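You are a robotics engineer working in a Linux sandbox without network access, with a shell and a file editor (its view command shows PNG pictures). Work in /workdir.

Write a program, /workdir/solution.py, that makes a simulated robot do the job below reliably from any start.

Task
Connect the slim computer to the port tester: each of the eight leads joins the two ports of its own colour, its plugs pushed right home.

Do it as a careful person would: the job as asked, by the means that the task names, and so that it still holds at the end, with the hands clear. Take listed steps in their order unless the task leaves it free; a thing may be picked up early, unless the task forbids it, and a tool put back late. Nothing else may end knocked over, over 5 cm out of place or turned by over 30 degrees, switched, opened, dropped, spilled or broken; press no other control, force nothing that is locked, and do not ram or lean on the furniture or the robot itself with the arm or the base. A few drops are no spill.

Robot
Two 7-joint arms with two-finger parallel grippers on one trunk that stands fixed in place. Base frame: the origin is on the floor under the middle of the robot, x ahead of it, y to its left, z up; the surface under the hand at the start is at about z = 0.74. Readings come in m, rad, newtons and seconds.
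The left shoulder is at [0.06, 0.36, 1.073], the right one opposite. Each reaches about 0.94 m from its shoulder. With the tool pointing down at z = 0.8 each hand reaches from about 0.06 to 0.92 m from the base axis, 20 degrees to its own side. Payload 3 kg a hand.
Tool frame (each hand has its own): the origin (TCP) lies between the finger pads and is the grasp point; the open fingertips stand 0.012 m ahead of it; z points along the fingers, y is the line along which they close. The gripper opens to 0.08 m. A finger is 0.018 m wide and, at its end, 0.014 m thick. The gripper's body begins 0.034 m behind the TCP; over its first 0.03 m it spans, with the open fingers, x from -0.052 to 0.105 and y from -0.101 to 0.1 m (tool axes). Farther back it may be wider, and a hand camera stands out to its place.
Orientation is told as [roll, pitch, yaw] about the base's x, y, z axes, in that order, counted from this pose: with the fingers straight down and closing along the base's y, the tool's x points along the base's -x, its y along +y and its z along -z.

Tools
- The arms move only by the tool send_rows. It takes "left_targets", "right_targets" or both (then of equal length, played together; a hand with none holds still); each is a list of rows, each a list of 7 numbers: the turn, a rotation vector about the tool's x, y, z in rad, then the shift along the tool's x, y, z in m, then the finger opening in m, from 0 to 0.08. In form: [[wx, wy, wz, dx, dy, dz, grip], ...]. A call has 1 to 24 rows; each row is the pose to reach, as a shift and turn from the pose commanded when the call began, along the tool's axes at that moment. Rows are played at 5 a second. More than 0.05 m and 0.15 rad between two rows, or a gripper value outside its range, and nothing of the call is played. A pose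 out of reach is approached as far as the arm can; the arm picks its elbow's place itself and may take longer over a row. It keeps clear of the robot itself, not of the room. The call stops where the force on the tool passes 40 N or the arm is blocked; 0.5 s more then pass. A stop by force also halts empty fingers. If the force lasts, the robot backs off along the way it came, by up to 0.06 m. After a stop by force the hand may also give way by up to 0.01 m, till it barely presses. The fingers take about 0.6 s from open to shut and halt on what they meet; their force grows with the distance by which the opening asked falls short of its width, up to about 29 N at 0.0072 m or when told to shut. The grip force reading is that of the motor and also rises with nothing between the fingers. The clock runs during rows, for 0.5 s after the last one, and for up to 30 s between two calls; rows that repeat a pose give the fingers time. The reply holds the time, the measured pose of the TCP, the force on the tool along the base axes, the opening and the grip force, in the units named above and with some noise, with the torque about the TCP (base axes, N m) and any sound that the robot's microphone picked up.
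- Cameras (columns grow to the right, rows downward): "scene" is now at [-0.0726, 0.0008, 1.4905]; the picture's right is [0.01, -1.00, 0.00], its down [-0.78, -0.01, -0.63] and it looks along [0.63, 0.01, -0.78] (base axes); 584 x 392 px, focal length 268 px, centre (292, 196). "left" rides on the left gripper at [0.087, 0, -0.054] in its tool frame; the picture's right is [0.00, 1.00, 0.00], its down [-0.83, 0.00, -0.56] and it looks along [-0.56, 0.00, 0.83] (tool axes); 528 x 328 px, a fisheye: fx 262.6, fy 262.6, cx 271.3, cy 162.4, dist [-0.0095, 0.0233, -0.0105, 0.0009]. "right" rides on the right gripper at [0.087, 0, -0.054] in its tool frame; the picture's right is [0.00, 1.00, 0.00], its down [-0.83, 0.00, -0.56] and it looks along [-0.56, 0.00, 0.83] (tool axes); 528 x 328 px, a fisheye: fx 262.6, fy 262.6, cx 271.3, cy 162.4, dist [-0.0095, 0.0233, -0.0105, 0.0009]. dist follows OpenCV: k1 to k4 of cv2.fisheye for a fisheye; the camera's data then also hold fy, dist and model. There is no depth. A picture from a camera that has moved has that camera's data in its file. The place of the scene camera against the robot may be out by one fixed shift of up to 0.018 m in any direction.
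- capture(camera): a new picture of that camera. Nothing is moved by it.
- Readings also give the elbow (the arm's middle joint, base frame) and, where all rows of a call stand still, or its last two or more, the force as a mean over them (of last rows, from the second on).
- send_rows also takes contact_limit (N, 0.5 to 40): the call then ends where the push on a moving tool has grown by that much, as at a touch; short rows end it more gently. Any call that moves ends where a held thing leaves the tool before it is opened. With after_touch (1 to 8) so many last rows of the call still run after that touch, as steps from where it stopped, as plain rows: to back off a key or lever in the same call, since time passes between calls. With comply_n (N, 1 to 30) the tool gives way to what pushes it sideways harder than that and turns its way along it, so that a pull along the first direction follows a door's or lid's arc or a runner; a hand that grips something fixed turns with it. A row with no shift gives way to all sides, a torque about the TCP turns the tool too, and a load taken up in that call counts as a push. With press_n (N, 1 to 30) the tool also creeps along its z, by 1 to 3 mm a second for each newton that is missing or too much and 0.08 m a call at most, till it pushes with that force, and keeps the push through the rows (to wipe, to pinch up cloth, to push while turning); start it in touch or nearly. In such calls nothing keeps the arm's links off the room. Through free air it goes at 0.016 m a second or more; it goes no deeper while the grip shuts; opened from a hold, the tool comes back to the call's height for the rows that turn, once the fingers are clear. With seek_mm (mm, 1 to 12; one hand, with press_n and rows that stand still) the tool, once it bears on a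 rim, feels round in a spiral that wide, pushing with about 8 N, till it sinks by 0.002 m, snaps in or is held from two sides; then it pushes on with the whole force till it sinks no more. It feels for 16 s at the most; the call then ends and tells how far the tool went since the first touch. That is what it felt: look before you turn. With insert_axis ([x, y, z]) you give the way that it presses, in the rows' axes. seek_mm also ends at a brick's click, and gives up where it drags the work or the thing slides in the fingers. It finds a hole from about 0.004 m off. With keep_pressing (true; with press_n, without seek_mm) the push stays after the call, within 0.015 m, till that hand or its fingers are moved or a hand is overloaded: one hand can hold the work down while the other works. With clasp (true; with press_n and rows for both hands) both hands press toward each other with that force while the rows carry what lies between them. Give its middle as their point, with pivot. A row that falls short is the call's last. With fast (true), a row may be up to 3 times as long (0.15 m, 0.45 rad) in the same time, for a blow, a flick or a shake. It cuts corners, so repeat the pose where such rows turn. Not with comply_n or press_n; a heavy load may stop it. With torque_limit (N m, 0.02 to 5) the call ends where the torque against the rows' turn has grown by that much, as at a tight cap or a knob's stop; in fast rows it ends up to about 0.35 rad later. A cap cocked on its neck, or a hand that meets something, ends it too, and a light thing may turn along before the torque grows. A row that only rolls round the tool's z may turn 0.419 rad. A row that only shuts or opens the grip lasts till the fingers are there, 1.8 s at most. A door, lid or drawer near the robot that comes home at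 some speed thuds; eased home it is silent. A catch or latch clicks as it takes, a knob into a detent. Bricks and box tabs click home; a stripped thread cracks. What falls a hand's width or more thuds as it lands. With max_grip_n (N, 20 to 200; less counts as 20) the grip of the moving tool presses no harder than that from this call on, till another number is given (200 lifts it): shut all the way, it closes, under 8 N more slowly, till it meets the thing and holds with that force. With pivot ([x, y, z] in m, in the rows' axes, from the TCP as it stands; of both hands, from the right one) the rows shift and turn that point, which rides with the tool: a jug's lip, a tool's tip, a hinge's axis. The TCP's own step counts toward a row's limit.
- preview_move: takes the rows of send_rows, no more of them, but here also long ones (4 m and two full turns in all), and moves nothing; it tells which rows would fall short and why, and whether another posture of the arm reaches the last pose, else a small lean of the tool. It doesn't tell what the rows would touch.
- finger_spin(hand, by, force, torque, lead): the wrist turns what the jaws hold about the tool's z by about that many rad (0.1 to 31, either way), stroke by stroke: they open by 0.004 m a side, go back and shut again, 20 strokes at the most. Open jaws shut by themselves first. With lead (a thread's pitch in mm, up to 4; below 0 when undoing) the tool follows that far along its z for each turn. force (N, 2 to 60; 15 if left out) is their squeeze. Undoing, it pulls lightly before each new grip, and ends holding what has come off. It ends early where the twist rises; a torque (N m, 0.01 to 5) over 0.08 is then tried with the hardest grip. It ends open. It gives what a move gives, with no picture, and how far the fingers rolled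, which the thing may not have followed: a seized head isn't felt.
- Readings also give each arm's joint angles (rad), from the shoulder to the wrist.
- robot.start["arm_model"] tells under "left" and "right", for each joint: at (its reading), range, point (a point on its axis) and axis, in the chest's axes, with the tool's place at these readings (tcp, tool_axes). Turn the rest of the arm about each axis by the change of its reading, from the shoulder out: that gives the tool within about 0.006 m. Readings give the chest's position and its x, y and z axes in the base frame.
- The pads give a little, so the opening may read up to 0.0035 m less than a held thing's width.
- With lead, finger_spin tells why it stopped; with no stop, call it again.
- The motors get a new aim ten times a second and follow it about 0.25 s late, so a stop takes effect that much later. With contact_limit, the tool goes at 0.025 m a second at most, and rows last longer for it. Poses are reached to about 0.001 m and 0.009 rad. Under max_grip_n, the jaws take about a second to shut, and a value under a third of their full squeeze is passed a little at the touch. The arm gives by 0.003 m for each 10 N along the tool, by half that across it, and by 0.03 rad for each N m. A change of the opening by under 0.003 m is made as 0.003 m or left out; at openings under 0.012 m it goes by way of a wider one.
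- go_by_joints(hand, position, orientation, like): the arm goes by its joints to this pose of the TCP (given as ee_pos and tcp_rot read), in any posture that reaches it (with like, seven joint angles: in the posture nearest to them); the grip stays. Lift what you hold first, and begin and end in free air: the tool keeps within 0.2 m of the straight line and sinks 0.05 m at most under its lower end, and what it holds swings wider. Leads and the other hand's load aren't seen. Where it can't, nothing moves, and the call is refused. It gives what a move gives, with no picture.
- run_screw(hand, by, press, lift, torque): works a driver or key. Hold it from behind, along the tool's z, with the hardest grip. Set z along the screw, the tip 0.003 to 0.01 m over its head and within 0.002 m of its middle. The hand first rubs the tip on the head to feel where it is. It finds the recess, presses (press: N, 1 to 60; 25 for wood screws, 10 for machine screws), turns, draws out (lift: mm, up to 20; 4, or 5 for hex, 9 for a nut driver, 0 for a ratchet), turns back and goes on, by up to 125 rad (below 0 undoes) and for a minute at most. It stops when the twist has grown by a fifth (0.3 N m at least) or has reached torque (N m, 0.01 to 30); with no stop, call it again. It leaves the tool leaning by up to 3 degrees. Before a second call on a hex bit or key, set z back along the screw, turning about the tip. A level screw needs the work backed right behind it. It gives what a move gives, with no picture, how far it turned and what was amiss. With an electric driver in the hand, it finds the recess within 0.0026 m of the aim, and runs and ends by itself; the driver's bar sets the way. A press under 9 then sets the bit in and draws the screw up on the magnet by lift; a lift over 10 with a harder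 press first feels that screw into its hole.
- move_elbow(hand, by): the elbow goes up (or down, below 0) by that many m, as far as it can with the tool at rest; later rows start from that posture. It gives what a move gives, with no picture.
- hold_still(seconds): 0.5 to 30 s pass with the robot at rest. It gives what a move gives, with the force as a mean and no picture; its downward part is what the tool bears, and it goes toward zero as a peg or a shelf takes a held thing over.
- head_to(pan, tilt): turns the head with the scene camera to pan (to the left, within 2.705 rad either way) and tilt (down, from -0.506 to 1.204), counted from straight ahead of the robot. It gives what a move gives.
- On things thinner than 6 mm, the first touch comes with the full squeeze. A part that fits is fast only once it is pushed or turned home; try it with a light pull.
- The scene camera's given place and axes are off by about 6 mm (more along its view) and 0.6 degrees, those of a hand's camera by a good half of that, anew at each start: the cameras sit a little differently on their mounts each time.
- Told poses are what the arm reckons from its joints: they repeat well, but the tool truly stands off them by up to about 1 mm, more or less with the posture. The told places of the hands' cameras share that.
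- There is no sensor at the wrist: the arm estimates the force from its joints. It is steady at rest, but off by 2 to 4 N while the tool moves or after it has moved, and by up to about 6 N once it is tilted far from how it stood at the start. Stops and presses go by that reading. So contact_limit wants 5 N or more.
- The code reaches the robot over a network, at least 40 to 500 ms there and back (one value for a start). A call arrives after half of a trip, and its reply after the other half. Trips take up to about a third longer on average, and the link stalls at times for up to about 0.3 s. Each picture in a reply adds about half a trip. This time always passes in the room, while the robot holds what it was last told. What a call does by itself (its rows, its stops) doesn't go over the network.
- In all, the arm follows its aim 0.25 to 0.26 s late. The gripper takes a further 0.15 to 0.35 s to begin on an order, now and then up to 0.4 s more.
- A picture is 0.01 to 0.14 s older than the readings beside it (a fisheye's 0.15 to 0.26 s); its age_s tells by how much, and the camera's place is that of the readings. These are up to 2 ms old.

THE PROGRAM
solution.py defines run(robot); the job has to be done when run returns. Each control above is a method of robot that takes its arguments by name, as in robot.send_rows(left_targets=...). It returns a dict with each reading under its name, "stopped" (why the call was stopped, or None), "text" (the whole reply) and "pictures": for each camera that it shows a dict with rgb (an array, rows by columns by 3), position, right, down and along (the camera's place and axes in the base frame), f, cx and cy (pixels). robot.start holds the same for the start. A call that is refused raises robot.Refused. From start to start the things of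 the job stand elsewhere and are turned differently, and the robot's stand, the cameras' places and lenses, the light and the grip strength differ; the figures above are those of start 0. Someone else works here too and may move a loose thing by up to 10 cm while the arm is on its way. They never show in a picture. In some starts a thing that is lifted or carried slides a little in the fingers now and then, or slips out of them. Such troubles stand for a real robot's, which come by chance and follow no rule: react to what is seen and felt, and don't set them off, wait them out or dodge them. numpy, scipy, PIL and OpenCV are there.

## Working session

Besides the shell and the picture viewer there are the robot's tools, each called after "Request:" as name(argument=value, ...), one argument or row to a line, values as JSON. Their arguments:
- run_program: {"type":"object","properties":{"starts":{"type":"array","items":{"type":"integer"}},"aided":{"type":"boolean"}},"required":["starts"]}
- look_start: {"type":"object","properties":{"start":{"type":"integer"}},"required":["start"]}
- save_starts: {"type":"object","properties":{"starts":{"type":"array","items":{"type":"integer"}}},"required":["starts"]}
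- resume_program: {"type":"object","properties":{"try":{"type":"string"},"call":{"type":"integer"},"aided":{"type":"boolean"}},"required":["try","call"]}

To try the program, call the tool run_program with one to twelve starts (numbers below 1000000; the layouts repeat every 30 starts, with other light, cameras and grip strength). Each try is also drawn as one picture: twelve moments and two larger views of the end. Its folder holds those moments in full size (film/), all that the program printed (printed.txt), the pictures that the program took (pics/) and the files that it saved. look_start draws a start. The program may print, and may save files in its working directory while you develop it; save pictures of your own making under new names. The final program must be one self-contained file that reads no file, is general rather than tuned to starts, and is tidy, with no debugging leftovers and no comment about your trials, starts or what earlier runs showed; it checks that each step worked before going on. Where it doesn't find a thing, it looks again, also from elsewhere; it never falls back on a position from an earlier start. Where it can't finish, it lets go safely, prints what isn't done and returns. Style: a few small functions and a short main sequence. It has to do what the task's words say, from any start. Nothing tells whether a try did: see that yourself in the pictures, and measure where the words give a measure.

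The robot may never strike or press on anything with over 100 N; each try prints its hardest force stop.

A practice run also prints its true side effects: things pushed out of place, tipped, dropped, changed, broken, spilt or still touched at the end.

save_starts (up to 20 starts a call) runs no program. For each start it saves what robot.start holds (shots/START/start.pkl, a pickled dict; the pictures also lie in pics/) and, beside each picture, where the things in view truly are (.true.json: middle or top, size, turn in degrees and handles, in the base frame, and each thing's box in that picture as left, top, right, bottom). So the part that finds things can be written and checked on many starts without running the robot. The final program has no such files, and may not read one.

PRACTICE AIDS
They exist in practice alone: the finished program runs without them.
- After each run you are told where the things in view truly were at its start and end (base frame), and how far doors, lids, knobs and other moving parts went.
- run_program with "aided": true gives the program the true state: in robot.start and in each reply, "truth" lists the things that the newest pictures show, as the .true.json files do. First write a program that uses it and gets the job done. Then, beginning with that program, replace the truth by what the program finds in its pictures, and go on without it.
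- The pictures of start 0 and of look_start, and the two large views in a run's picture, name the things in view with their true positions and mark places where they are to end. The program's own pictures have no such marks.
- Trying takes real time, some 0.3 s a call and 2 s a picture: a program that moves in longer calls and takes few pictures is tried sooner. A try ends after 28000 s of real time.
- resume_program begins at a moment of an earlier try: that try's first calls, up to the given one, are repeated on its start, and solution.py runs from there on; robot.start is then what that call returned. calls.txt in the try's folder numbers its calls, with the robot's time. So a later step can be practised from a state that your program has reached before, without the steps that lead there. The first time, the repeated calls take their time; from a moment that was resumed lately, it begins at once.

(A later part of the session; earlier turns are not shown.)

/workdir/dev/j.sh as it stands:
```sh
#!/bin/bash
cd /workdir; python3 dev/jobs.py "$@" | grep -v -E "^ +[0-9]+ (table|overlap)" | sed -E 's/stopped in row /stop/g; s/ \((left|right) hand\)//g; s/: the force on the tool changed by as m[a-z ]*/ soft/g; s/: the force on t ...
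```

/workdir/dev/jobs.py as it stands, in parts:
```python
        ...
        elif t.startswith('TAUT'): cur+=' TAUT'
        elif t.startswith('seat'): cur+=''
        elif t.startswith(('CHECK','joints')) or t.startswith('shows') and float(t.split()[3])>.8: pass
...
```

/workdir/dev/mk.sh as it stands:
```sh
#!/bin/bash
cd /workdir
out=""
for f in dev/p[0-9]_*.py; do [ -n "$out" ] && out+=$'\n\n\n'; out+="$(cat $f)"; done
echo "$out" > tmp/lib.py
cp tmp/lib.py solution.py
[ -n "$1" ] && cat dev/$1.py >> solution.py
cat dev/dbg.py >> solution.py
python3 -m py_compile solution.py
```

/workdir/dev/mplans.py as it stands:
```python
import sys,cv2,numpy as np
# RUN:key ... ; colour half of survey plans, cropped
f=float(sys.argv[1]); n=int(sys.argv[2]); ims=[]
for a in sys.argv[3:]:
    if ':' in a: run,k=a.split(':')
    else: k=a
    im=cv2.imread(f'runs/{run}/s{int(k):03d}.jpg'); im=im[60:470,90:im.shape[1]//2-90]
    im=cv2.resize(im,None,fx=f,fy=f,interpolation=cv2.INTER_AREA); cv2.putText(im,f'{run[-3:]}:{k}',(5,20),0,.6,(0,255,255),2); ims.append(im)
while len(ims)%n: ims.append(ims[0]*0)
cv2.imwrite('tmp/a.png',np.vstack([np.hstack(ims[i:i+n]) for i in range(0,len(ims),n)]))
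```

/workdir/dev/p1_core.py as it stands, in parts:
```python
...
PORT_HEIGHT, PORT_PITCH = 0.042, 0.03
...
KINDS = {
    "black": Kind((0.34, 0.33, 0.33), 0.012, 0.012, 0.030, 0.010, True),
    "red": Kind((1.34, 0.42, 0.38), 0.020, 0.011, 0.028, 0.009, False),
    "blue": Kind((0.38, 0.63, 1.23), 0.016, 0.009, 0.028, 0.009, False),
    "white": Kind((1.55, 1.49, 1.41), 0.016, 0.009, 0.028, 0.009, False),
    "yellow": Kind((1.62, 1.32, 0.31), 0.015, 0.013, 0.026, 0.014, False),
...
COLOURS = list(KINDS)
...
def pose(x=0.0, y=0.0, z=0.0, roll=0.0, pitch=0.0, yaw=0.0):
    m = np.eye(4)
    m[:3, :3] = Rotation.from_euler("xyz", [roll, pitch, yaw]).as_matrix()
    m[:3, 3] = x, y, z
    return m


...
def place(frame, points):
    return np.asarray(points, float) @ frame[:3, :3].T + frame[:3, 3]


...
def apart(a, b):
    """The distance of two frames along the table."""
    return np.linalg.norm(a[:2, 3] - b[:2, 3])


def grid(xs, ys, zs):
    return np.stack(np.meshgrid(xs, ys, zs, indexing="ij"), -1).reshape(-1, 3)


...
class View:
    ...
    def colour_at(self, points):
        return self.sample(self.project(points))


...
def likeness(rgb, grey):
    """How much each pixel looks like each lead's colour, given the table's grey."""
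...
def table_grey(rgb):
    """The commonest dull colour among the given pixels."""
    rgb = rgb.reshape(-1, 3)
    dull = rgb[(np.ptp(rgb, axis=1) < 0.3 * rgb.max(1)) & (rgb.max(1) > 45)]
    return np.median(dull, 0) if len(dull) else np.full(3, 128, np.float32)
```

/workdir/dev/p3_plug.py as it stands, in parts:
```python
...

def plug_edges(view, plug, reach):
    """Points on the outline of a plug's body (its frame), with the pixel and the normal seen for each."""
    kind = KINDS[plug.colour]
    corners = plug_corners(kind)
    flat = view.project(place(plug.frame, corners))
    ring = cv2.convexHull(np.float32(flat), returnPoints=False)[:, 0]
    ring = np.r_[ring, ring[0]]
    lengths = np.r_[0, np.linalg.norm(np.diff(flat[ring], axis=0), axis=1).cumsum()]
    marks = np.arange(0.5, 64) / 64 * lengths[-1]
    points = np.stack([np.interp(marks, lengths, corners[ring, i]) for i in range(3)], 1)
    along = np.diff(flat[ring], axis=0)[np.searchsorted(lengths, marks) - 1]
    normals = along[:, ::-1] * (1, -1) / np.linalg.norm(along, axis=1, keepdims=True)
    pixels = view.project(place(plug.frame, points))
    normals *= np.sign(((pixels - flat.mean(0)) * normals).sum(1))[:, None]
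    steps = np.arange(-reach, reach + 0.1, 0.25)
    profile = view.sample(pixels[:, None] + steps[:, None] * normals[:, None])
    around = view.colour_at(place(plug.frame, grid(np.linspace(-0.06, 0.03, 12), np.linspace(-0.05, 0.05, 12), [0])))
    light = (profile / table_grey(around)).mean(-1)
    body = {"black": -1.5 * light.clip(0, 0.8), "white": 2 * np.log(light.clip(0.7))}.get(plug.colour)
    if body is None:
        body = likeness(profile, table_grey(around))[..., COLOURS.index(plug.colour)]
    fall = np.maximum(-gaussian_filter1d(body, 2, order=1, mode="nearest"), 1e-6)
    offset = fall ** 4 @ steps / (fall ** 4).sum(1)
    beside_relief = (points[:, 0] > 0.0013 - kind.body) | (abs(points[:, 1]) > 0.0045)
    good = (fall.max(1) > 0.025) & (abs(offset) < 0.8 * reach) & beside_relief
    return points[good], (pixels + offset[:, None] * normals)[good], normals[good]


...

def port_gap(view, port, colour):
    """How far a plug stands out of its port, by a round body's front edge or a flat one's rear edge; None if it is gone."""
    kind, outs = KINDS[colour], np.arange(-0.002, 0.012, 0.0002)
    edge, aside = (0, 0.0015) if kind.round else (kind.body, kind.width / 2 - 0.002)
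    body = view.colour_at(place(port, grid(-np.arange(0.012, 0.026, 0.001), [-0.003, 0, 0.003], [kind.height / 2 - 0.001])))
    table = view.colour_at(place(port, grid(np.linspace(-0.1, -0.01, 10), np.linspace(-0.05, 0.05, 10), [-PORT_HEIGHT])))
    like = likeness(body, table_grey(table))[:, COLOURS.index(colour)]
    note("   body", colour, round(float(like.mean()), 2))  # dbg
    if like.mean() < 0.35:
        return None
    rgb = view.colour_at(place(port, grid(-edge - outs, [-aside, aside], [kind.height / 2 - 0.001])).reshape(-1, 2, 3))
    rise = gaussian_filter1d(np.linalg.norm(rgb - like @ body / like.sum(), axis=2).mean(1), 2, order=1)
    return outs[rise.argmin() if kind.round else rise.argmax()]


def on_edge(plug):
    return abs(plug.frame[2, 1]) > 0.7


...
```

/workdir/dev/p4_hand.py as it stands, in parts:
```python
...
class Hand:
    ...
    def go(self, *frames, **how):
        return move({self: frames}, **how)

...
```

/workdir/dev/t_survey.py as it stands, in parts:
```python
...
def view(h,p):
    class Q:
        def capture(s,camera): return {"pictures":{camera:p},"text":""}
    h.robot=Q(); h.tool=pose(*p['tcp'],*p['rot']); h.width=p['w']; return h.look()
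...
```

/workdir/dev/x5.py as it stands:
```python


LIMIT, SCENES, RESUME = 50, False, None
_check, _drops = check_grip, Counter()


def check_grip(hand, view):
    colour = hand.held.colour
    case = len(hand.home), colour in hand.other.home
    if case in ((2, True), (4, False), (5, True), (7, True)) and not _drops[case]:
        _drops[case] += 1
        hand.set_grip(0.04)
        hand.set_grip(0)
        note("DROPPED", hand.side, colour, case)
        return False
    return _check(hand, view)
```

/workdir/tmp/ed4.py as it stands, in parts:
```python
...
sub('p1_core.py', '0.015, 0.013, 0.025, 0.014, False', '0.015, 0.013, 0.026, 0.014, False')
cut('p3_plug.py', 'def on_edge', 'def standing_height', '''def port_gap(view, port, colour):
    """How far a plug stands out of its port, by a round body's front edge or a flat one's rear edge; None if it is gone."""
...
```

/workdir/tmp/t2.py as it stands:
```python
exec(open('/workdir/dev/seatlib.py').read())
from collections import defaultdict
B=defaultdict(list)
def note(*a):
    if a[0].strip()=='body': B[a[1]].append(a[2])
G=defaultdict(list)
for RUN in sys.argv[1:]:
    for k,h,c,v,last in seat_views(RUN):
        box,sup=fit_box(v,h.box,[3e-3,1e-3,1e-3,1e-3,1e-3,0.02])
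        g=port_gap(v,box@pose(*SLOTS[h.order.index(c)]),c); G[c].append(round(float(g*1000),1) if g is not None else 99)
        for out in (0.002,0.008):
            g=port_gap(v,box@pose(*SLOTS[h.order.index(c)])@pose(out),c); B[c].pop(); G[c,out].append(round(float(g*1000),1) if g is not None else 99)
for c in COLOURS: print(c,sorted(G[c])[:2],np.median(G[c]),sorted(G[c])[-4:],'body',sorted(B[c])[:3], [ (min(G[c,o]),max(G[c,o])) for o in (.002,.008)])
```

```bash
cd /workdir && cat > tmp/ed5.py <<'EOF'
import sys; sys.path.insert(0,'/workdir/dev'); from ed import *
cut('p3_plug.py', 'def port_gap', 'def on_edge', '''def port_gap(view, port, colour):
    """How far a plug stands out of its port, by a jack's front edge or a wider body's rear edge; None if it is gone."""
    kind, outs = KINDS[colour], np.arange(-0.002, 0.012, 0.0002)
    across, top, jack = np.linspace(-1, 1, 11) * (kind.width / 2 - 0.001), [kind.height / 2 - 0.002], kind.width < 0.011
    grey = table_grey(view.colour_at(place(port, grid(np.linspace(-0.1, -0.01, 10), np.linspace(-0.05, 0.05, 10), [-PORT_HEIGHT]))))
    body = view.colour_at(place(port, grid(-np.arange(0.012, 0.026, 0.001), across, top)))
    note("   body", colour, round(float(likeness(body, grey)[:, COLOURS.index(colour)].mean()), 2))  # dbg
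    if likeness(body, grey)[:, COLOURS.index(colour)].mean() < 0.35:
        return None
    rgb = view.colour_at(place(port, grid(-outs - (0 if jack else kind.body), across, top))).reshape(len(outs), -1, 3)
    rise = gaussian_filter1d(plug_tone(rgb, grey, colour).mean(1), 2, order=1, mode="nearest")
    return outs[rise.argmax() if jack else rise.argmin()]


''')
sub('p3_plug.py', '''    light = (profile / table_grey(around)).mean(-1)
    body = {"black": -1.5 * light.clip(0, 0.8), "white": 2 * np.log(light.clip(0.7))}.get(plug.colour)
    if body is None:
        body = likeness(profile, table_grey(around))[..., COLOURS.index(plug.colour)]
    fall = np.maximum(-gaussian_filter1d(body, 2,''', '''    fall = np.maximum(-gaussian_filter1d(plug_tone(profile, table_grey(around), plug.colour), 2,''',
'''def plug_edges(''', '''def plug_tone(rgb, grey, colour):
    """A measure of each pixel that is about one higher on a plug's body than beside it."""
    light = (rgb / grey).mean(-1)
    if colour in ("black", "white"):
        return -1.5 * light.clip(0, 0.8) if colour == "black" else 2 * np.log(light.clip(0.7))
    return likeness(rgb, grey)[..., COLOURS.index(colour)]


def plug_edges(''')
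EOF
python3 tmp/ed5.py && dev/mk.sh e7 && python3 tmp/t2.py 038_start{150,151,155,156,160,161}
```

```text
black [-1.2, -0.8] -0.5 [-0.2, -0.2, -0.2, 2.0] body [0.78, 0.79, 0.8] [(0.8, 4.0), (6.8, 10.0)]
red [-0.4, -0.2] 0.2 [0.4, 0.6, 0.8, 1.4] body [0.94, 0.95, 1.0] [(1.6, 3.4), (7.6, 9.4)]
blue [-1.4, -0.4] 0.0 [0.4, 0.4, 0.4, 0.6] body [0.94, 0.95, 0.96] [(0.6, 2.6), (6.6, 8.6)]
white [-1.0, -0.8] -0.2 [0.0, 0.0, 0.0, 0.2] body [0.97, 0.99, 1.0] [(1.0, 2.2), (7.0, 8.2)]
yellow [-0.6, -0.4] 0.0 [0.4, 0.4, 0.4, 0.4] body [0.99, 0.99, 0.99] [(1.4, 2.4), (7.4, 8.4)]
green [-1.8, -1.4] 0.0 [0.2, 0.4, 0.4, 0.6] body [0.71, 0.8, 0.96] [(0.0, 2.6), (6.0, 8.6)]
pink [-1.8, -1.4] -0.2 [0.4, 0.4, 0.6, 0.6] body [0.97, 0.98, 0.99] [(-0.2, 2.6), (6.0, 8.6)]
orange [-1.8, -1.6] -0.5 [0.0, 0.2, 0.2, 0.4] body [0.81, 0.92, 0.96] [(-0.2, 2.4), (5.8, 8.4)]
```

```bash
cd /workdir && cp dev/x5.py dev/x7.py && cat >> dev/x7.py <<'EOF'


_release = release


def release(hand):
    if hand.held and not hand.tries[hand.held.colour, "press"] and hand.width > 0.007 and len(hand.home) in ((2, 7) if hand.out > 0 else (4, 8)):
        out = 0.005 if len(hand.home) in (2, 8) else 0.0075
        before = hand.tool
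        hand.go(pose(*-out * hand.box[:3, 0]) @ hand.aim, step=0.002, rest=2)
        note("CREEP", hand.side, hand.held.colour, out, round(apart(before, hand.tool) * 1000, 1), hand.force)
        hand.go(hand.tool, rest=1)
    _release(hand)
EOF
python3 - <<'EOF'
import sys; sys.path.insert(0,'/workdir/dev'); from ed import *
sub('jobs.py', "elif t.startswith('seat'): cur+=''", "elif t.startswith('body'): cur+=f' [{t}]' if .05<float(t.split()[2])<.6 else ''\n        elif t.startswith('seat'): cur+=f' [{t}]' if t.split()[3]=='None' or float(t.split()[3])>.9 else ''")
EOF
dev/mk.sh x7
```

```text
(no output)
```

Request:
run_program(
  starts=[100,101,120,126,127,125],
)

```text
start 100: the program ran to its end; ended at 4012 s after 1933 calls; force stops 2, the hardest at 40 N; side effects: none; picture: runs/039_start100/film.png
truly, at the start (base frame, m): black test lead middle [0.395, -0.147, 0.743]; black test plug middle [0.335, 0.15, 0.746], turned 16.0 degrees; black test plug middle [0.433, -0.448, 0.746], turned -172.0 degrees; red test lead middle [0.433, 0.007, 0.742]; red test plug middle [0.443, 0.309, 0.745], turned -2.0 degrees; red test plug middle [0.439, -0.295, 0.745], turned -174.0 degrees; blue test lead middle [0.517, -0.105, 0.742]; blue test plug middle [0.515, 0.198, 0.744], turned 0.0 degrees; blue test plug middle [0.519, -0.407, 0.744], turned -180.0 degrees; white test lead middle [0.365, 0.015, 0.743]; white test plug middle [0.36, 0.307, 0.744], turned 16.0 degrees; white test plug middle [0.357, -0.279, 0.744], turned 179.0 degrees; yellow test lead middle [0.467, -0.067, 0.742]; yellow test plug middle [0.452, 0.236, 0.746], turned 3.0 degrees; yellow test plug middle [0.482, -0.37, 0.746], turned -177.0 degrees; green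 test lead middle [0.566, 0.033, 0.742]
truly, at the end (base frame, m): black test lead middle [0.473, 0.001, 0.759]; black test plug middle [0.59, 0.206, 0.781], turned -84.0 degrees; black test plug middle [0.592, -0.108, 0.782], turned -100.0 degrees; red test lead middle [0.472, 0.005, 0.759]; red test plug middle [0.595, 0.177, 0.782], turned -86.0 degrees; red test plug middle [0.583, -0.168, 0.782], turned -97.0 degrees; blue test lead middle [0.43, -0.191, 0.754]; blue test plug middle [0.374, -0.254, 0.751], turned 114.0 degrees; blue test plug middle [0.469, -0.117, 0.747], turned -10.0 degrees; white test lead middle [0.46, -0.032, 0.755]; white test plug middle [0.6, 0.117, 0.782], turned -86.0 degrees; white test plug middle [0.573, -0.227, 0.782], turned -99.0 degrees; yellow test lead middle [0.469, -0.045, 0.762]; yellow test plug middle [0.605, 0.088, 0.782], turned -85.0 degrees; yellow test plug middle [0.592, -0.138, 0.782], turned -101.0 degrees; green test lead middle [0.486, -0.067, 0.754]

start 101: the program ran to its end; ended at 4841 s after 2110 calls; force stops 1, the hardest at 40 N; side effects: none; picture: runs/039_start101/film.png
truly, at the start (base frame, m): black test lead middle [0.42, 0.01, 0.742]; black test plug middle [0.43, 0.313, 0.746], turned -2.0 degrees; black test plug middle [0.411, -0.294, 0.746], turned 178.0 degrees; red test lead middle [0.528, 0.067, 0.742]; red test plug middle [0.541, 0.369, 0.745], turned -2.0 degrees; red test plug middle [0.515, -0.236, 0.745], turned 178.0 degrees; blue test lead middle [0.618, 0.001, 0.743]; blue test plug middle [0.614, 0.303, 0.744], turned 0.0 degrees; blue test plug middle [0.627, -0.301, 0.744], turned -179.0 degrees; white test lead middle [0.47, 0.054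, 0.742]; white test plug middle [0.492, 0.353, 0.744], turned -2.0 degrees; white test plug middle [0.448, -0.242, 0.744], turned -170.0 degrees; yellow test lead middle [0.56, -0.047, 0.742]; yellow test plug middle [0.569, 0.257, 0.746], turned -2.0 degrees; yellow test plug middle [0.551, -0.35, 0.746], turned 178.0 degrees; green test lead middle [0.653, 0.03, 0.743]
truly, at the end (base frame, m): black test lead middle [0.57, 0.022, 0.759]; black test plug middle [0.667, 0.002, 0.782], turned -129.0 degrees; black test plug middle [0.644, -0.001, 0.747], turned 125.0 degrees; red test lead middle [0.499, 0.029, 0.755]; red test plug middle [0.631, 0.192, 0.781], turned -58.0 degrees; red test plug middle [0.631, -0.046, 0.782], turned -126.0 degrees; blue test lead middle [0.551, 0.03, 0.754]; blue test plug middle [0.644, 0.166, 0.782], turned -60.0 degrees; blue test plug middle [0.686, 0.025, 0.781], turned -125.0 degrees; white test lead middle [0.491, 0.035, 0.756]; white test plug middle [0.66, 0.141, 0.782], turned -61.0 degrees; white test plug middle [0.594, -0.093, 0.782], turned -128.0 degrees; yellow test lead middle [0.546, 0.017, 0.755]; yellow test plug middle [0.678, 0.116, 0.782], turned -61.0 degrees; yellow test plug middle [0.652, -0.024, 0.782], turned -128.0 degrees; green test lead middle [0.536, 0.008, 0.756]

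start 120: the program ran to its end; ended at 4238 s after 1954 calls; force stops 2, the hardest at 40 N; side effects: none; picture: runs/039_start120/film.png
truly, at the start (base frame, m): black test lead middle [0.322, 0.001, 0.742]; black test plug middle [0.313, 0.305, 0.746], turned 2.0 degrees; black test plug middle [0.331, -0.302, 0.746], turned -178.0 degrees; red test lead middle [0.451, 0.037, 0.744]; red test plug middle [0.427, 0.338, 0.745], turned 5.0 degrees; red test plug middle [0.49, -0.261, 0.746], turned -165.0 degrees; blue test lead middle [0.522, 0.017, 0.742]; blue test plug middle [0.509, 0.319, 0.744], turned 3.0 degrees; blue test plug middle [0.536, -0.285, 0.744], turned -177.0 degrees; white test lead middle [0.349, 0.093, 0.742]; white test plug middle [0.346, 0.395, 0.744], turned 1.0 degrees; white test plug middle [0.352, -0.21, 0.744], turned -179.0 degrees; yellow test lead middle [0.463, -0.037, 0.743]; yellow test plug middle [0.453, 0.266, 0.746], turned 3.0 degrees; yellow test plug middle [0.471, -0.338, 0.746], turned -177.0 degrees; green test lead middle [0.572, 0.007, 0.742]
truly, at the end (base frame, m): black test lead middle [0.513, -0.082, 0.766]; black test plug middle [0.444, 0.147, 0.749], turned -18.0 degrees; black test plug middle [0.554, -0.355, 0.746], turned -16.0 degrees; red test lead middle [0.491, 0.058, 0.76]; red test plug middle [0.605, 0.259, 0.782], turned -93.0 degrees; red test plug middle [0.596, -0.107, 0.783], turned -93.0 degrees; blue test lead middle [0.533, 0.044, 0.758]; blue test plug middle [0.604, 0.229, 0.782], turned -92.0 degrees; blue test plug middle [0.607, -0.015, 0.782], turned 81.0 degrees; white test lead middle [0.468, 0.013, 0.756]; white test plug middle [0.602,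 0.199, 0.782], turned -92.0 degrees; white test plug middle [0.59, -0.165, 0.782], turned -96.0 degrees; yellow test lead middle [0.508, 0.07, 0.76]; yellow test plug middle [0.603, 0.169, 0.782], turned 87.0 degrees; yellow test plug middle [0.604, -0.076, 0.782], turned -96.0 degrees; green test lead middle [0.488, -0.009, 0.757]

start 126: the program ran to its end; ended at 3838 s after 1858 calls; force stops 7, the hardest at 46 N; side effects: none; picture: runs/039_start126/film.png
truly, at the start (base frame, m): black test lead middle [0.445, -0.103, 0.743]; black test plug middle [0.441, 0.198, 0.746], turned 1.0 degrees; black test plug middle [0.467, -0.403, 0.746], turned -178.0 degrees; red test lead middle [0.528, 0.005, 0.742]; red test plug middle [0.537, 0.307, 0.745], turned -2.0 degrees; red test plug middle [0.518, -0.297, 0.745], turned 178.0 degrees; blue test lead middle [0.655, -0.088, 0.742]; blue test plug middle [0.618, 0.211, 0.744], turned 9.0 degrees; blue test plug middle [0.698, -0.386, 0.744], turned -174.0 degrees; white test lead middle [0.448, 0.03, 0.743]; white test plug middle [0.446, 0.332, 0.744], turned 2.0 degrees; white test plug middle [0.469, -0.27, 0.745], turned -166.0 degrees; yellow test lead middle [0.607, -0.073, 0.742]; yellow test plug middle [0.569, 0.226, 0.746], turned 8.0 degrees; yellow test plug middle [0.646, -0.373, 0.746], turned -172.0 degrees; green test lead middle [0.664, -0.002, 0.743]
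truly, at the end (base frame, m): black test lead middle [0.572, 0.004, 0.759]; black test plug middle [0.672, 0.219, 0.781], turned -83.0 degrees; black test plug middle [0.693, -0.108, 0.782], turned -87.0 degrees; red test lead middle [0.552, -0.021, 0.75]; red test plug middle [0.664, 0.196, 0.745], turned -50.0 degrees; red test plug middle [0.697, -0.167, 0.782], turned -87.0 degrees; blue test lead middle [0.577, -0.025, 0.756]; blue test plug middle [0.681, 0.16, 0.781], turned -83.0 degrees; blue test plug middle [0.692, -0.078, 0.782], turned -86.0 degrees; white test lead middle [0.546, -0.028, 0.759]; white test plug middle [0.539, 0.141, 0.753], turned -119.0 degrees; white test plug middle [0.698, -0.226, 0.781], turned 90.0 degrees; yellow test lead middle [0.571, -0.062, 0.764]; yellow test plug middle [0.691, 0.101, 0.782], turned -82.0 degrees; yellow test plug middle [0.698, -0.137, 0.782], turned -87.0 degrees; green test lead middle [0.577, -0.089, 0.759]

start 127: the program ran to its end; ended at 4005 s after 1761 calls; force stops 1, the hardest at 40 N; side effects: none; picture: runs/039_start127/film.png
truly, at the start (base frame, m): black test lead middle [0.382, -0.02, 0.742]; black test plug middle [0.376, 0.283, 0.746], turned 1.0 degrees; black test plug middle [0.387, -0.324, 0.746], turned -179.0 degrees; red test lead middle [0.464, 0.116, 0.742]; red test plug middle [0.44, 0.417, 0.745], turned 5.0 degrees; red test plug middle [0.489, -0.186, 0.745], turned -175.0 degrees; blue test lead middle [0.578, -0.048, 0.742]; blue test plug middle [0.568, 0.255, 0.744], turned 2.0 degrees; blue test plug middle [0.588, -0.35, 0.744], turned -178.0 degrees; white test lead middle [0.424, 0.036, 0.742]; white test plug middle [0.423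, 0.339, 0.744], turned 0.0 degrees; white test plug middle [0.424, -0.266, 0.744], turned -180.0 degrees; yellow test lead middle [0.524, 0.012, 0.743]; yellow test plug middle [0.56, 0.311, 0.746], turned -17.0 degrees; yellow test plug middle [0.523, -0.291, 0.746], turned -179.0 degrees; green test lead middle [0.617, -0.014, 0.742]
truly, at the end (base frame, m): black test lead middle [0.53, 0.073, 0.758]; black test plug middle [0.656, 0.267, 0.782], turned -88.0 degrees; black test plug middle [0.658, -0.059, 0.782], turned -89.0 degrees; red test lead middle [0.544, 0.035, 0.761]; red test plug middle [0.656, 0.237, 0.782], turned -91.0 degrees; red test plug middle [0.532, -0.13, 0.751], turned -16.0 degrees; blue test lead middle [0.594, -0.059, 0.762]; blue test plug middle [0.653, 0.203, 0.781], turned -77.0 degrees; blue test plug middle [0.592, -0.335, 0.748], turned 153.0 degrees; white test lead middle [0.524, 0.002, 0.76]; white test plug middle [0.655, 0.177, 0.782], turned -91.0 degrees; white test plug middle [0.657, -0.176, 0.78], turned -100.0 degrees; yellow test lead middle [0.425, -0.341, 0.749]; yellow test plug middle [0.483, -0.103, 0.75], turned -29.0 degrees; yellow test plug middle [0.336, -0.39, 0.699], turned -66.0 degrees; green test lead middle [0.544, -0.051, 0.76]

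start 125: the program ran to its end; ended at 3966 s after 1788 calls; force stops 0; side effects: none; picture: runs/039_start125/film.png
truly, at the start (base frame, m): black test lead middle [0.316, -0.015, 0.742]; black test plug middle [0.312, 0.289, 0.746], turned 1.0 degrees; black test plug middle [0.319, -0.319, 0.746], turned -179.0 degrees; red test lead middle [0.397, 0.177, 0.743]; red test plug middle [0.375, 0.479, 0.745], turned 4.0 degrees; red test plug middle [0.454, -0.115, 0.746], turned -155.0 degrees; blue test lead middle [0.544, 0.159, 0.744]; blue test plug middle [0.561, 0.46, 0.744], turned -4.0 degrees; blue test plug middle [0.516, -0.141, 0.744], turned 170.0 degrees; white test lead middle [0.349, 0.127, 0.742]; white test plug middle [0.328, 0.428, 0.744], turned 4.0 degrees; white test plug middle [0.37, -0.175, 0.744], turned -176.0 degrees; yellow test lead middle [0.549, -0.018, 0.742]; yellow test plug middle [0.558, 0.283, 0.746], turned 4.0 degrees; yellow test plug middle [0.526, -0.32, 0.746], turned 176.0 degrees; green test lead middle [0.585, 0.066, 0.742]
truly, at the end (base frame, m): black test lead middle [0.514, 0.104, 0.755]; black test plug middle [0.609, 0.325, 0.782], turned -89.0 degrees; black test plug middle [0.608, 0.002, 0.782], turned -91.0 degrees; red test lead middle [0.472, 0.102, 0.765]; red test plug middle [0.61, 0.295, 0.782], turned 90.0 degrees; red test plug middle [0.405, -0.092, 0.751], turned -134.0 degrees; blue test lead middle [0.481, -0.204, 0.745]; blue test plug middle [0.484, -0.029, 0.748], turned -75.0 degrees; blue test plug middle [0.527, -0.196, 0.749], turned 38.0 degrees; white test lead middle [0.481, 0.04, 0.757]; white test plug middle [0.609, 0.234, 0.782], turned -87.0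 degrees; white test plug middle [0.606, -0.119, 0.782], turned -87.0 degrees; yellow test lead middle [0.527, 0.007, 0.759]; yellow test plug middle [0.612, 0.205, 0.782], turned -89.0 degrees; yellow test plug middle [0.611, -0.029, 0.782], turned -88.0 degrees; green test lead middle [0.488, 0.013, 0.758]
```

```bash
cd /workdir; W=210 dev/j.sh 039_start100 | tail -n +4
```

```text
50 p22 Lblu move 3.0: fit0.88 move(3.0 b23) w14.9 put
76 p29 Rblu move 3.09: fit0.88 move(3.03 b19) w15.3 put
99 p36 Rgre rake 3.8: fit0.82 rake len0.092
127 p48 Lblu insert 0.09: fit0.81 roll0.2 up[2.4, 3.0] insert(0.09 b16) w16.9
138 p51 Rblu insert 0.0: fit0.86 roll1.6 insert(0.81 b27) w8.5 put regrip 0.0155 regrip2 0.0155 w15.1 e-1.2/0.002 OK-0.7
201 p61 Lblu insert 2.58: fit0.77 up[2.2, 5.8] insert(1.8 b23) w16.7 e0.5/-0.252 x-7.5 ~ x-5.5
251 p70 Lblu insert 2.6: fit0.55 roll1.8 up[-1.4, 5.9] NOWAY
265 p76 Lblu insert 3.39: fit0.58 up[4.8, 6.6] move(4.63 b23) w8.3 put
289 p83 Lblu insert 2.53: fit0.69 roll0.3 up[3.3, 2.9] insert(2.6 b23 p0.34) w16.0
309 p89 Lblu tug 3.4: tug 0.0032 <pop> [seat right blue None]
348 p104 Rblu rake 1.8: fit0.88 up[-0.1, 3.3] rake len0.072
377 p116 Lblu tug 4.5: tug 0.0031
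407 p126 Rblu tug 3.7: tug 0.0029
443 p136 Rblu rake 4.6: fit0.85 roll1.6 move(3.24 b39) <stop7 soft> dn5.9
472 p148 Rblu rake 4.6: fit0.84 roll1.6 rake <stop5 soft> dn12.3 len0.047
500 p160 Rblu rake 3.23: fit0.83 roll1.6 rake <stop5 soft> dn11.1 len0.022
527 p172 Rblu move 4.03: fit0.85 roll1.6 move(3.75 b30) <stop7 soft> dn3.0
555 p184 Rblu tug 3.54: <stop12 soft> tug 0.0029 <thud>
581 p194 Rgre insert 1.06: fit0.81 insert(1.08 b21) <stop7 soft> w8.6
590 p196 Lgre insert 0.0: fit0.82 insert(0.0 b21) w8.6 e0.5/0.058 OK0.7 e-0.1/-0.027 OK0.5
656 p208 Lyel insert 1.2: fit0.9 insert(1.0 b21) w14.2
665 p210 Ryel insert 1.03: fit0.75 insert(1.03 b17) dn1.3 <stop1 HARD> w17.6 <stop2 soft> TAUT put
700 p222 Ryel move 1.35: fit0.89 move(1.35 b6) w14.2 put
722 p228 Lbla insert 0.0: fit0.84 insert(0.0 b25) w11.0
733 p230 Rbla insert 0.0: fit0.86 insert(0.0 b25) w10.8 e0.3/0.017 OK0.9
   760 CREEP left black 0.005 2.6 [9. 0.5 -1.9]
 e0.4/0.203 OK0.4
796 p242 Lyel insert 1.8: fit0.83 up[0.4, 3.4] insert(1.8 b21) dn2.6
829 p254 Rred insert 0.71: fit0.89 insert(0.81 b39) r5.8 w5.8
841 p256 Lred insert 0.21: fit0.89 insert(0.21 b39) r5.8 w5.8 e-0.2/-0.003 OK0.1 <thud>
   877 DROPPED left red (2, True)
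896 p268 Lred tug 3.66: tug 0.0029
924 p278 Lred insert 1.01: fit0.89 insert(1.01 b39) r5.8 w5.8 e2.3/-0.127 OK2.4 BOXl163[1.4, 1.1, -0.2, -16.3]
968 p289 Rora rake 0.8: fit0.82 rake len0.037
995 p301 Lora insert 0.0: fit0.82 insert(0.0 b21) w8.6
1004 p303 Rora insert 0.0: fit0.83 insert(0.0 b21) w8.6 e-1.3/0.041 ~ OK0.9 e0.2/0.084 OK-0.0
   1053 CREEP right orange 0.0075 6.9 [3. -2. -0.3]
1071 p315 Lblu rake 4.6: fit0.88 up[-1.4, 3.1] rake dn2.0 len0.032
1101 p327 Lyel move 1.29: fit0.88 up[-0.2, 2.8] move(1.35 b6) w14.2 put
1131 p337 Ryel insert 1.67: fit0.89 insert(1.67 b28) w14.2
1141 p339 Lyel insert 1.6: fit0.89 insert(1.6 b21) w14.2
   1157 DROPPED left yellow (4, False)
 put <thud>
1183 p350 Lwhi insert 0.0: fit0.84 roll0.2 insert(0.0 b23) w15.1
1193 p352 Rwhi insert 0.0: fit0.82 insert(0.22 b16) w15.1 e-0.1/-0.009 OK-0.3 e2.1/-0.024 ~ OK-1.1
1253 p364 Rpin insert 0.71: fit0.52 NOWAY
1276 p374 Rpin insert 1.3: fit0.53 move(2.39 b28) w5.9 put
1309 p385 Rpin insert 0.8: fit0.79 up[-0.6, 5.4] insert(0.92 b27) w8.6
1319 p387 Lpin insert 0.0: fit0.8 insert(0.0 b21) w8.5 e0.3/0.078 OK1.1
   1358 DROPPED left pink (5, True)
1377 p399 Lpin tug 4.76: <stop12 soft> tug 0.0027
1405 p409 Lpin insert 0.8: fit0.78 up[-0.4, 5.7] insert(0.8 b20) w8.6 e-0.5/0.006 OK0.2
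1450 p420 Ryel move 2.32: fit0.86 up[6.9, 3.2] rake <right far> <right far> TAUT <right far> TAUT <right far> TAUT <right far> TAUT <right far>
1488 p434 Ryel move 2.26: fit0.86 up[6.6, 3.2] move(2.87 b1) w18.4 put
1518 p445 Ryel tug 2.66: <stop12 soft> tug 0.0027
1544 p455 Ryel rake 2.1: fit0.86 roll1.9 up[2.7, 8.7] rake dn1.8 len0.034 noway:Ryel
1571 p467 Lyel move 3.18: fit0.67 roll1.4 up[2.3, 3.3] move(3.0 b21) w14.4 put
1603 p477 Ryel tug 3.46: tug 0.0
1624 p487 Ryel move 3.66: fit0.81 up[3.0, 14.9] move(3.63 b19) w14.2 <stop4 HARD> put
1653 p497 Lyel insert 2.61: fit0.86 roll1.6 insert(3.27 b25) w12.4
1663 p500 Ryel insert 1.81: fit0.82 roll-0.3 up[1.3, 7.4] insert(1.81 b36) r5.6 w5.6 e2.2/-0.107 x-13.1 x-13.0 x-13.5 x-13.9 x-15.6 put regrip 0.0124 regrip2 0.0124 r5.6 w5.6 e0.7/0.016 OK-2.1
1777 p519 Lyel tug 2.66: tug 0.0029
1803 p529 Lyel insert 3.41: fit0.87 roll1.6 move(3.71 b25) w12.4 put
1834 p540 Lyel insert 3.41: fit0.86 roll1.6 insert(4.07 b25) w12.4 regrip 0.0142 regrip2 0.0142 r5.8 w5.8 e-1.1/-0.001 OK0.1
1900 p554 Rblu tug 5.17: <stop12 soft> tug 0.0
1922 p564 Lblu tug 6.05: <stop12 soft> tug 0.0
   1933 Not plugged in on the left: blue
   1933 Not plugged in on the right: blue
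```

```bash
cd /workdir && W=190 dev/j.sh 039_start125 | tail -n +4; W=190 dev/j.sh 039_start120 | tail -n +4
```

```text
50 p22 Lgre move 1.56: fit0.81 move(1.56 b25 p0.50) w8.3 put
73 p28 Rgre rake 2.0: fit0.81 rake len0.097
102 p40 Rblu move 2.55: fit0.79 move(2.5 b23 p0.50) w15.0 put
124 p46 Lyel rake 3.8: fit0.86 rake len0.067
145 p54 Rora rake 3.8: fit0.82 rake len0.069
167 p62 Lyel insert 1.0: fit0.87 insert(1.0 b21) w14.3
176 p64 Ryel insert 0.0: fit0.88 insert(0.0 b21) w14.3 e-0.5/-0.005 OK0.0 e-0.2/0.016 ~ OK-0.1
233 p72 Rora move 2.82: fit0.82 move(2.29 b14) w8.8 put
263 p82 Rwhi insert 0.71: fit0.61 NOWAY
286 p92 Lbla insert 0.71: fit0.88 insert(0.71 b41) r5.7 w5.7
297 p94 Rbla insert 0.0: fit0.88 insert(0.0 b25) w11.0 e-0.6/0.01 OK0.5 e-0.2/0.056 OK0.5
358 p106 Lora insert 0.0: fit0.83 insert(0.0 b21) w8.8
367 p108 Rora insert 0.0: fit0.83 insert(0.03 b17) w8.5 e-0.3/-0.012 OK0.6 <thud>
   403 DROPPED right orange (2, True)
415 p116 Rora insert 1.51: fit0.82 rake dn1.8 len0.027
437 p124 Rora move 2.4: fit0.83 up[1.0, 3.1] move(2.4 b21) w8.5 <stop4 soft> put
467 p135 Rora insert 0.8: fit0.83 insert(0.8 b21) dn1.1 w8.8 e0.4/0.036 OK0.6
512 p146 Rblu insert 1.96: fit0.49 NOWAY
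536 p156 Rblu insert 2.77: fit0.49 move(6.03 b39) dn1.8 r5.0 r5.5 r5.5 w5.5 put
571 p162 Rblu insert 0.8: fit0.89 up[1.1, 4.2] insert(0.8 b23) w15.0
580 p164 Lblu insert 0.09: fit0.9 insert(0.03 b19) w15.0 e-1.6/0.006 OK0.4
   607 CREEP right blue 0.0075 4.0 [9.6 0.1 -2.6]
 <pop> e-0.4/-0.007 OK0.0 [body blue 0.08] [seat right blue None] [seat right black 2.4]
   655 PRESS right black 0.002400000000000002
 r6.3 w6.3
678 p188 Rblu insert 2.6: NOWAY
700 p198 Rblu insert 3.88: NOWAY
721 p208 Rblu insert 4.87: NOWAY
742 p218 Rblu insert 5.64: NOWAY
763 p228 Rblu tug 2.82: tug 0.0
786 p238 Lred insert 0.21: fit0.91 insert(0.28 b39) r6.0 w6.0
798 p240 Rred insert 0.21: fit0.9 insert(0.21 b39) r5.7 w5.7 BOXl77[0.1, 0.3, -0.1, 0.5]
   816 DROPPED left red (4, False)
 e0.4/-0.008 OK0.6
852 p252 Lred tug 4.7: <stop12 soft> tug 0.0025
882 p262 Rblu tug 5.37: <stop12 soft> tug 0.0
898 p268 Lred insert 1.01: fit0.8 up[1.5, 9.1] insert(1.01 b38) r5.3 r5.3 w5.3 e-0.6/-0.013 x-11.6 x-9.5 x-9.7 x-9.7 x-8.4 regrip 0.0105 regrip2 0.0105 r5.5 r6.0 w6.0 BOXl79[-0.5, 0.5, 0.4, 
1004 p283 Rblu tug 10.91: <stop12 soft> tug 0.0022 <pop | stop16: the force on the tool changed by> TAUT [seat left red 3.0]
   1035 PRESS left red 0.0030000000000000027
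 r5.5 r5.5 w5.5 [seat right red None]
1064 p303 Rred tug 2.74: tug 0.002
1086 p309 Rred insert 1.01: fit0.9 insert(1.25 b39) r5.5 r5.5 w5.5 e1.6/0.133 x-7.3 ~ OK-0.3
1139 p317 Rblu tug 12.92: <stop12 soft> tug 0.0
1155 p323 Lgre insert 0.0: fit0.81 insert(0.02 b21) w8.5
1165 p325 Rgre insert 0.0: fit0.83 insert(0.0 b21) w8.8 e-0.8/-0.025 ~ OK0.5 e0.2/0.026 OK0.6
1224 p333 Lpin insert 0.0: fit0.77 insert(0.0 b21) w8.5
1234 p335 Rpin insert 0.0: fit0.79 insert(0.0 b21) w8.5 e-0.6/-0.03 OK0.5
   1263 CREEP left pink 0.0075 6.8 [2.1 -0.3 0.8]
   1272 DROPPED right pink (5, True)
1285 p343 Rpin tug 6.74: tug 0.003 <stop10 soft> TAUT
1305 p350 Rpin tug 7.54: tug 0.0047 <stop22 soft> TAUT <stop4 soft> TAUT
1328 p358 Rpin insert 1.51: <right far> fit0.08 NOWAY <right far> TAUT
1348 p365 Rpin insert 2.31: <right far> fit0.12 move(2.06 b25) w0.0
1368 p372 Rpin insert 2.31: <right far> fit0.11 move(4.17 b25) dn1.5 w0.0
1389 p379 Rpin insert 2.31: <right far> fit0.05 move(6.8 b28) w0.0 <pop> [seat left pink None] [seat right yellow 2.8] [seat right red 1.8] [seat right green 1.0]
   1441 PRESS right yellow 0.002800000000000002
 r5.0 r5.5 r5.5 w5.5
   1459 PRESS right red 0.0018000000000000017
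 r6.0 w6.0
1484 p410 Lpin move 4.44: fit0.61 up[7.3, 6.8] NOWAY
1504 p420 Lpin move 5.36: fit0.64 up[6.3, 6.3] move(5.06 b25) <stop7 soft> dn6.3
1533 p432 Rpin tug 5.81: tug 0.0025
1556 p438 Rwhi insert 0.86: fit0.88 insert(0.92 b30) w15.0
1566 p440 Lwhi insert 0.21: fit0.8 roll0.2 insert(0.21 b39) r5.5 r5.5 w5.5 e0.4/0.013 OK-0.1 e-0.1/-0.002 OK0.5
1626 p448 Rblu tug 17.11: tug 0.0025 <pop> <pop> <thud> [seat left blue None] [seat right red None]
1689 p475 Rred insert 3.11: fit0.88 insert(2.81 b39) dn2.1
1718 p487 Rred move 1.2: fit0.8 move(1.2 b23) w19.2 <stop4 soft> put
1748 p497 Rred move 2.12: fit0.3 roll-0.2 NOWAY
1769 p507 Rred insert 3.41: fit0.37 roll-0.2 up[5.5, 6.1] move(3.63 b23) <stop7 soft> dn4.4
   1788 Not plugged in on the left: blue, pink
   1788 Not plugged in on the right: red, blue, pink
50 p22 Rgre move 1.38: fit0.81 move(1.38 b1) w8.8 put
74 p28 Lgre rake 3.8: fit0.82 rake len0.082
95 p36 Rblu move 1.38: fit0.89 move(1.38 b1) w15.2 put
117 p42 Rora insert 1.0: fit0.81 insert(1.0 b21) w8.8
128 p44 Lora insert 0.0: fit0.83 insert(0.0 b21) w8.6 e-0.8/-0.041 OK1.0 e-0.4/-0.012 OK0.6
188 p52 Lpin insert 0.0: fit0.79 insert(0.0 b21) w9.0
197 p54 Rpin insert 0.0: fit0.8 insert(0.0 b21) w8.8 e0.9/-0.005 OK0.4
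   225 CREEP left pink 0.005 1.0 [7.8 -2.1 -5.2]
 e0.0/-0.037 OK1.2
257 p62 Lblu insert 0.71: fit0.88 insert(0.71 b39) r6.0 w6.0
269 p64 Rblu insert 0.0: fit0.88 insert(0.0 b23) w15.2 e-0.9/0.006 OK0.6 <thud>
   304 DROPPED right blue (2, True)
317 p72 Rblu tug 3.38: <stop1 HARD> tug 0.0046
340 p78 Rblu insert 1.51: fit0.44 roll1.7 up[4.2, 9.4] NOWAY
355 p84 Rblu insert 2.52: fit0.54 up[7.3, 8.3] move(4.62 b30) w16.8 put
380 p90 Rblu insert 1.6: fit0.89 up[1.7, 2.4] insert(1.6 b23) w15.2 e-1.3/0.054 ~ OK2.2
419 p97 Lbla insert 0.0: fit0.86 insert(0.0 b25) w10.8
429 p99 Rbla insert 0.0: fit0.87 insert(0.0 b25) w10.8 e-0.9/0.041 ~ OK1.0 e0.4/-0.104 OK1.4 <pop>
   476 CREEP right black 0.0075 8.3 [-1.7 -3.4 -0.1]
 [seat right black None] noway:Rbla
518 p123 Lyel insert 1.0: fit0.86 insert(1.0 b21) w14.4
528 p125 Ryel insert 0.0: fit0.89 insert(0.0 b21) w14.4 <thud>
   543 DROPPED left yellow (4, False)
 e-0.4/0.001 OK1.3
   562 CREEP right yellow 0.0075 7.2 [2. -1.7 -0.6]
583 p137 Rbla tug 3.38: tug 0.0 <stop17 soft> TAUT <thud>
602 p144 Lyel tug 7.06: <stop12 soft> tug 0.003 <stop11 soft> TAUT <pop> [seat left black None] [seat right blue 1.4] [seat right yellow 7.2]
   651 PRESS right blue 0.0014000000000000015
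 r5.8 w5.8
   662 PRESS right yellow 0.007200000000000003
 r5.2 r5.8 w5.8 ~ noway:Lbla
697 p171 Lyel rake 4.3: fit0.64 roll0.2 up[5.2, 8.3] NOWAY noway:Lbla
717 p181 Lyel rake 5.1: fit0.61 roll1.6 up[2.9, 6.0] rake len0.094 noway:Lbla
745 p193 Lyel insert 1.86: fit0.84 roll0.2 insert(2.2 b28 p0.17) <left far> <left far> noway:Lbla
770 p203 Lyel move 2.2: fit0.86 roll0.2 move(3.09 b28 p0.17) w14.4 put <stop11 soft> TAUT
798 p210 Lyel insert 2.4: fit0.79 roll-0.2 up[2.4, 1.7] insert(3.11 b37) r6.2 w6.2 e0.3/-0.151 ~ x-10.0 ~ OK0.6
856 p218 Lbla rake 1.8: fit0.85 rake len0.092 <stop12 HARD>
877 p226 Lwhi insert 0.21: fit0.85 roll0.2 insert(0.21 b39) r6.0 w6.0
889 p228 Rwhi insert 0.0: fit0.88 insert(0.0 b23) w15.2 e-0.3/0.019 OK0.5 e1.5/-0.005 x-8.1 OK0.7
949 p237 Rred insert 1.48: fit0.87 up[1.3, 3.1] insert(1.63 b39) dn1.8 r5.4 r5.8 w5.8
964 p239 Lred insert 0.21: fit0.9 insert(0.21 b39) r6.0 w6.0 e-0.0/0.098 x-8.7 x-9.0 x-8.8 x-8.9 x-8.7 BOXl85[-0.3, -0.1, 0.3, 3.6] e-0.9/-0.009 ~ OK0.8 regrip 0.0104 regrip2 0.0104 r5.6 w5.
   1058 DROPPED right red (5, True)
1076 p259 Rred tug 3.45: tug 0.0028
1097 p265 Rred move 1.56: fit0.83 roll1.6 up[0.2, 6.2] move(2.2 b22) w10.4 <stop4 soft> put
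1128 p276 Lbla move 1.35: fit0.86 move(1.45 b6 p0.17) w10.8 put
1157 p286 Rred insert 1.01: fit0.89 roll1.7 insert(1.61 b27) w10.6 regrip 0.0196 regrip2 0.0196 r5.8 w5.8 e-1.1/0.003 OK0.4
1216 p296 Lgre insert 0.0: fit0.82 insert(0.0 b21) w8.8
1226 p298 Rgre insert 0.0: fit0.82 insert(0.0 b21) w8.8 e0.3/-0.004 OK0.0
   1254 CREEP left green 0.0075 7.5 [4. 1.4 -0.1]
 e-0.2/-0.055 OK0.8 noway:Lbla noway:Rbla [seat left green 7.4]
   1309 PRESS left green 0.007400000000000004
 r5.8 w5.8 ~ [seat right yellow 4.0]
   1345 PRESS right yellow 0.004000000000000003
 r5.0 r6.0 w6.0 ~ noway:Rbla
1378 p332 Lbla move 2.0: fit0.87 move(2.0 b25) w10.8 put
1402 p338 Rbla rake 1.92: fit0.76 up[-0.2, 11.0] rake dn1.1 len0.047
1425 p346 Rbla move 2.2: fit0.63 up[-0.4, 10.7] NOWAY BOXl153[1.6, 0.6, 0.1, 1.3]
1440 p352 Rbla move 3.0: fit0.64 up[-0.6, 10.0] move(3.0 b23) w10.8 put
1463 p358 Rbla insert 1.69: fit0.87 up[0.4, 2.8] insert(1.73 b21 p0.17) w10.8
1472 p360 Lbla insert 1.61: fit0.79 up[3.9, -0.1] move(3.63 b25) <left far> put
1496 p366 Rbla insert 2.4: fit0.87 insert(2.4 b25) w10.6
1505 p368 Lbla insert 1.61: fit0.8 up[4.1, -0.8] move(5.84 b25) w11.0 put <stop4 soft> put
1536 p374 Rbla tug 5.14: <stop12 soft> tug 0.0
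1554 p380 Rbla move 9.03: fit0.86 up[0.0, 11.4] move(9.03 b23) w10.8 put
1579 p387 Rbla insert 3.2: fit0.87 insert(3.2 b25) w10.8
1589 p389 Lbla insert 1.01: fit0.88 up[-0.8, 2.6] insert(1.01 b41) <stop7 soft> dn3.0 put
1618 p397 Rbla rake 3.23: fit0.87 rake len0.064
1639 p405 Rbla insert 4.0: fit0.86 insert(4.0 b25) w10.8
1648 p407 Lbla insert 1.81: fit0.88 insert(1.81 b41) <stop7 soft> dn2.6 put
1677 p415 Rbla insert 4.8: fit0.88 insert(4.8 b25) w10.8
1687 p417 Lbla insert 2.61: fit0.85 insert(2.61 b41) <stop7 soft> dn3.2 put
1717 p425 Rbla tug 5.09: tug 0.0032
1743 p435 Rbla insert 5.6: fit0.87 insert(5.6 b25) <stop7 soft> dn4.4
1776 p447 Rbla move 5.84: fit0.85 move(5.84 b25) <stop7 soft> dn4.4
1806 p459 Rbla insert 6.4: fit0.87 insert(6.4 b25) <stop6 soft> dn6.5
1839 p471 Rbla insert 7.2: fit0.86 insert(7.2 b25) <stop6 soft> dn6.3
1871 p483 Rbla insert 8.0: fit0.87 insert(8.0 b25) <stop6 soft> dn7.1
1904 p495 Rbla move 8.55: fit0.86 move(8.55 b25) <stop7 soft> dn3.2
1934 p507 Rbla insert 8.8: fit0.87 insert(8.8 b25) dn2.9
   1954 Not plugged in on the left: black
   1954 Not plugged in on the right: black
```

```bash
cd /workdir && ls runs/039_start100/ | grep -E '^s0' | head -12 | tr '\n' ' '; python3 dev/mplans.py 0.95 2 039_start100:22 36 48 61 70 83
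```

```text
s022.jpg s029.jpg s036.jpg s044.jpg s048.jpg s061.jpg s070.jpg s076.jpg s083.jpg s089.jpg s095.jpg 
```

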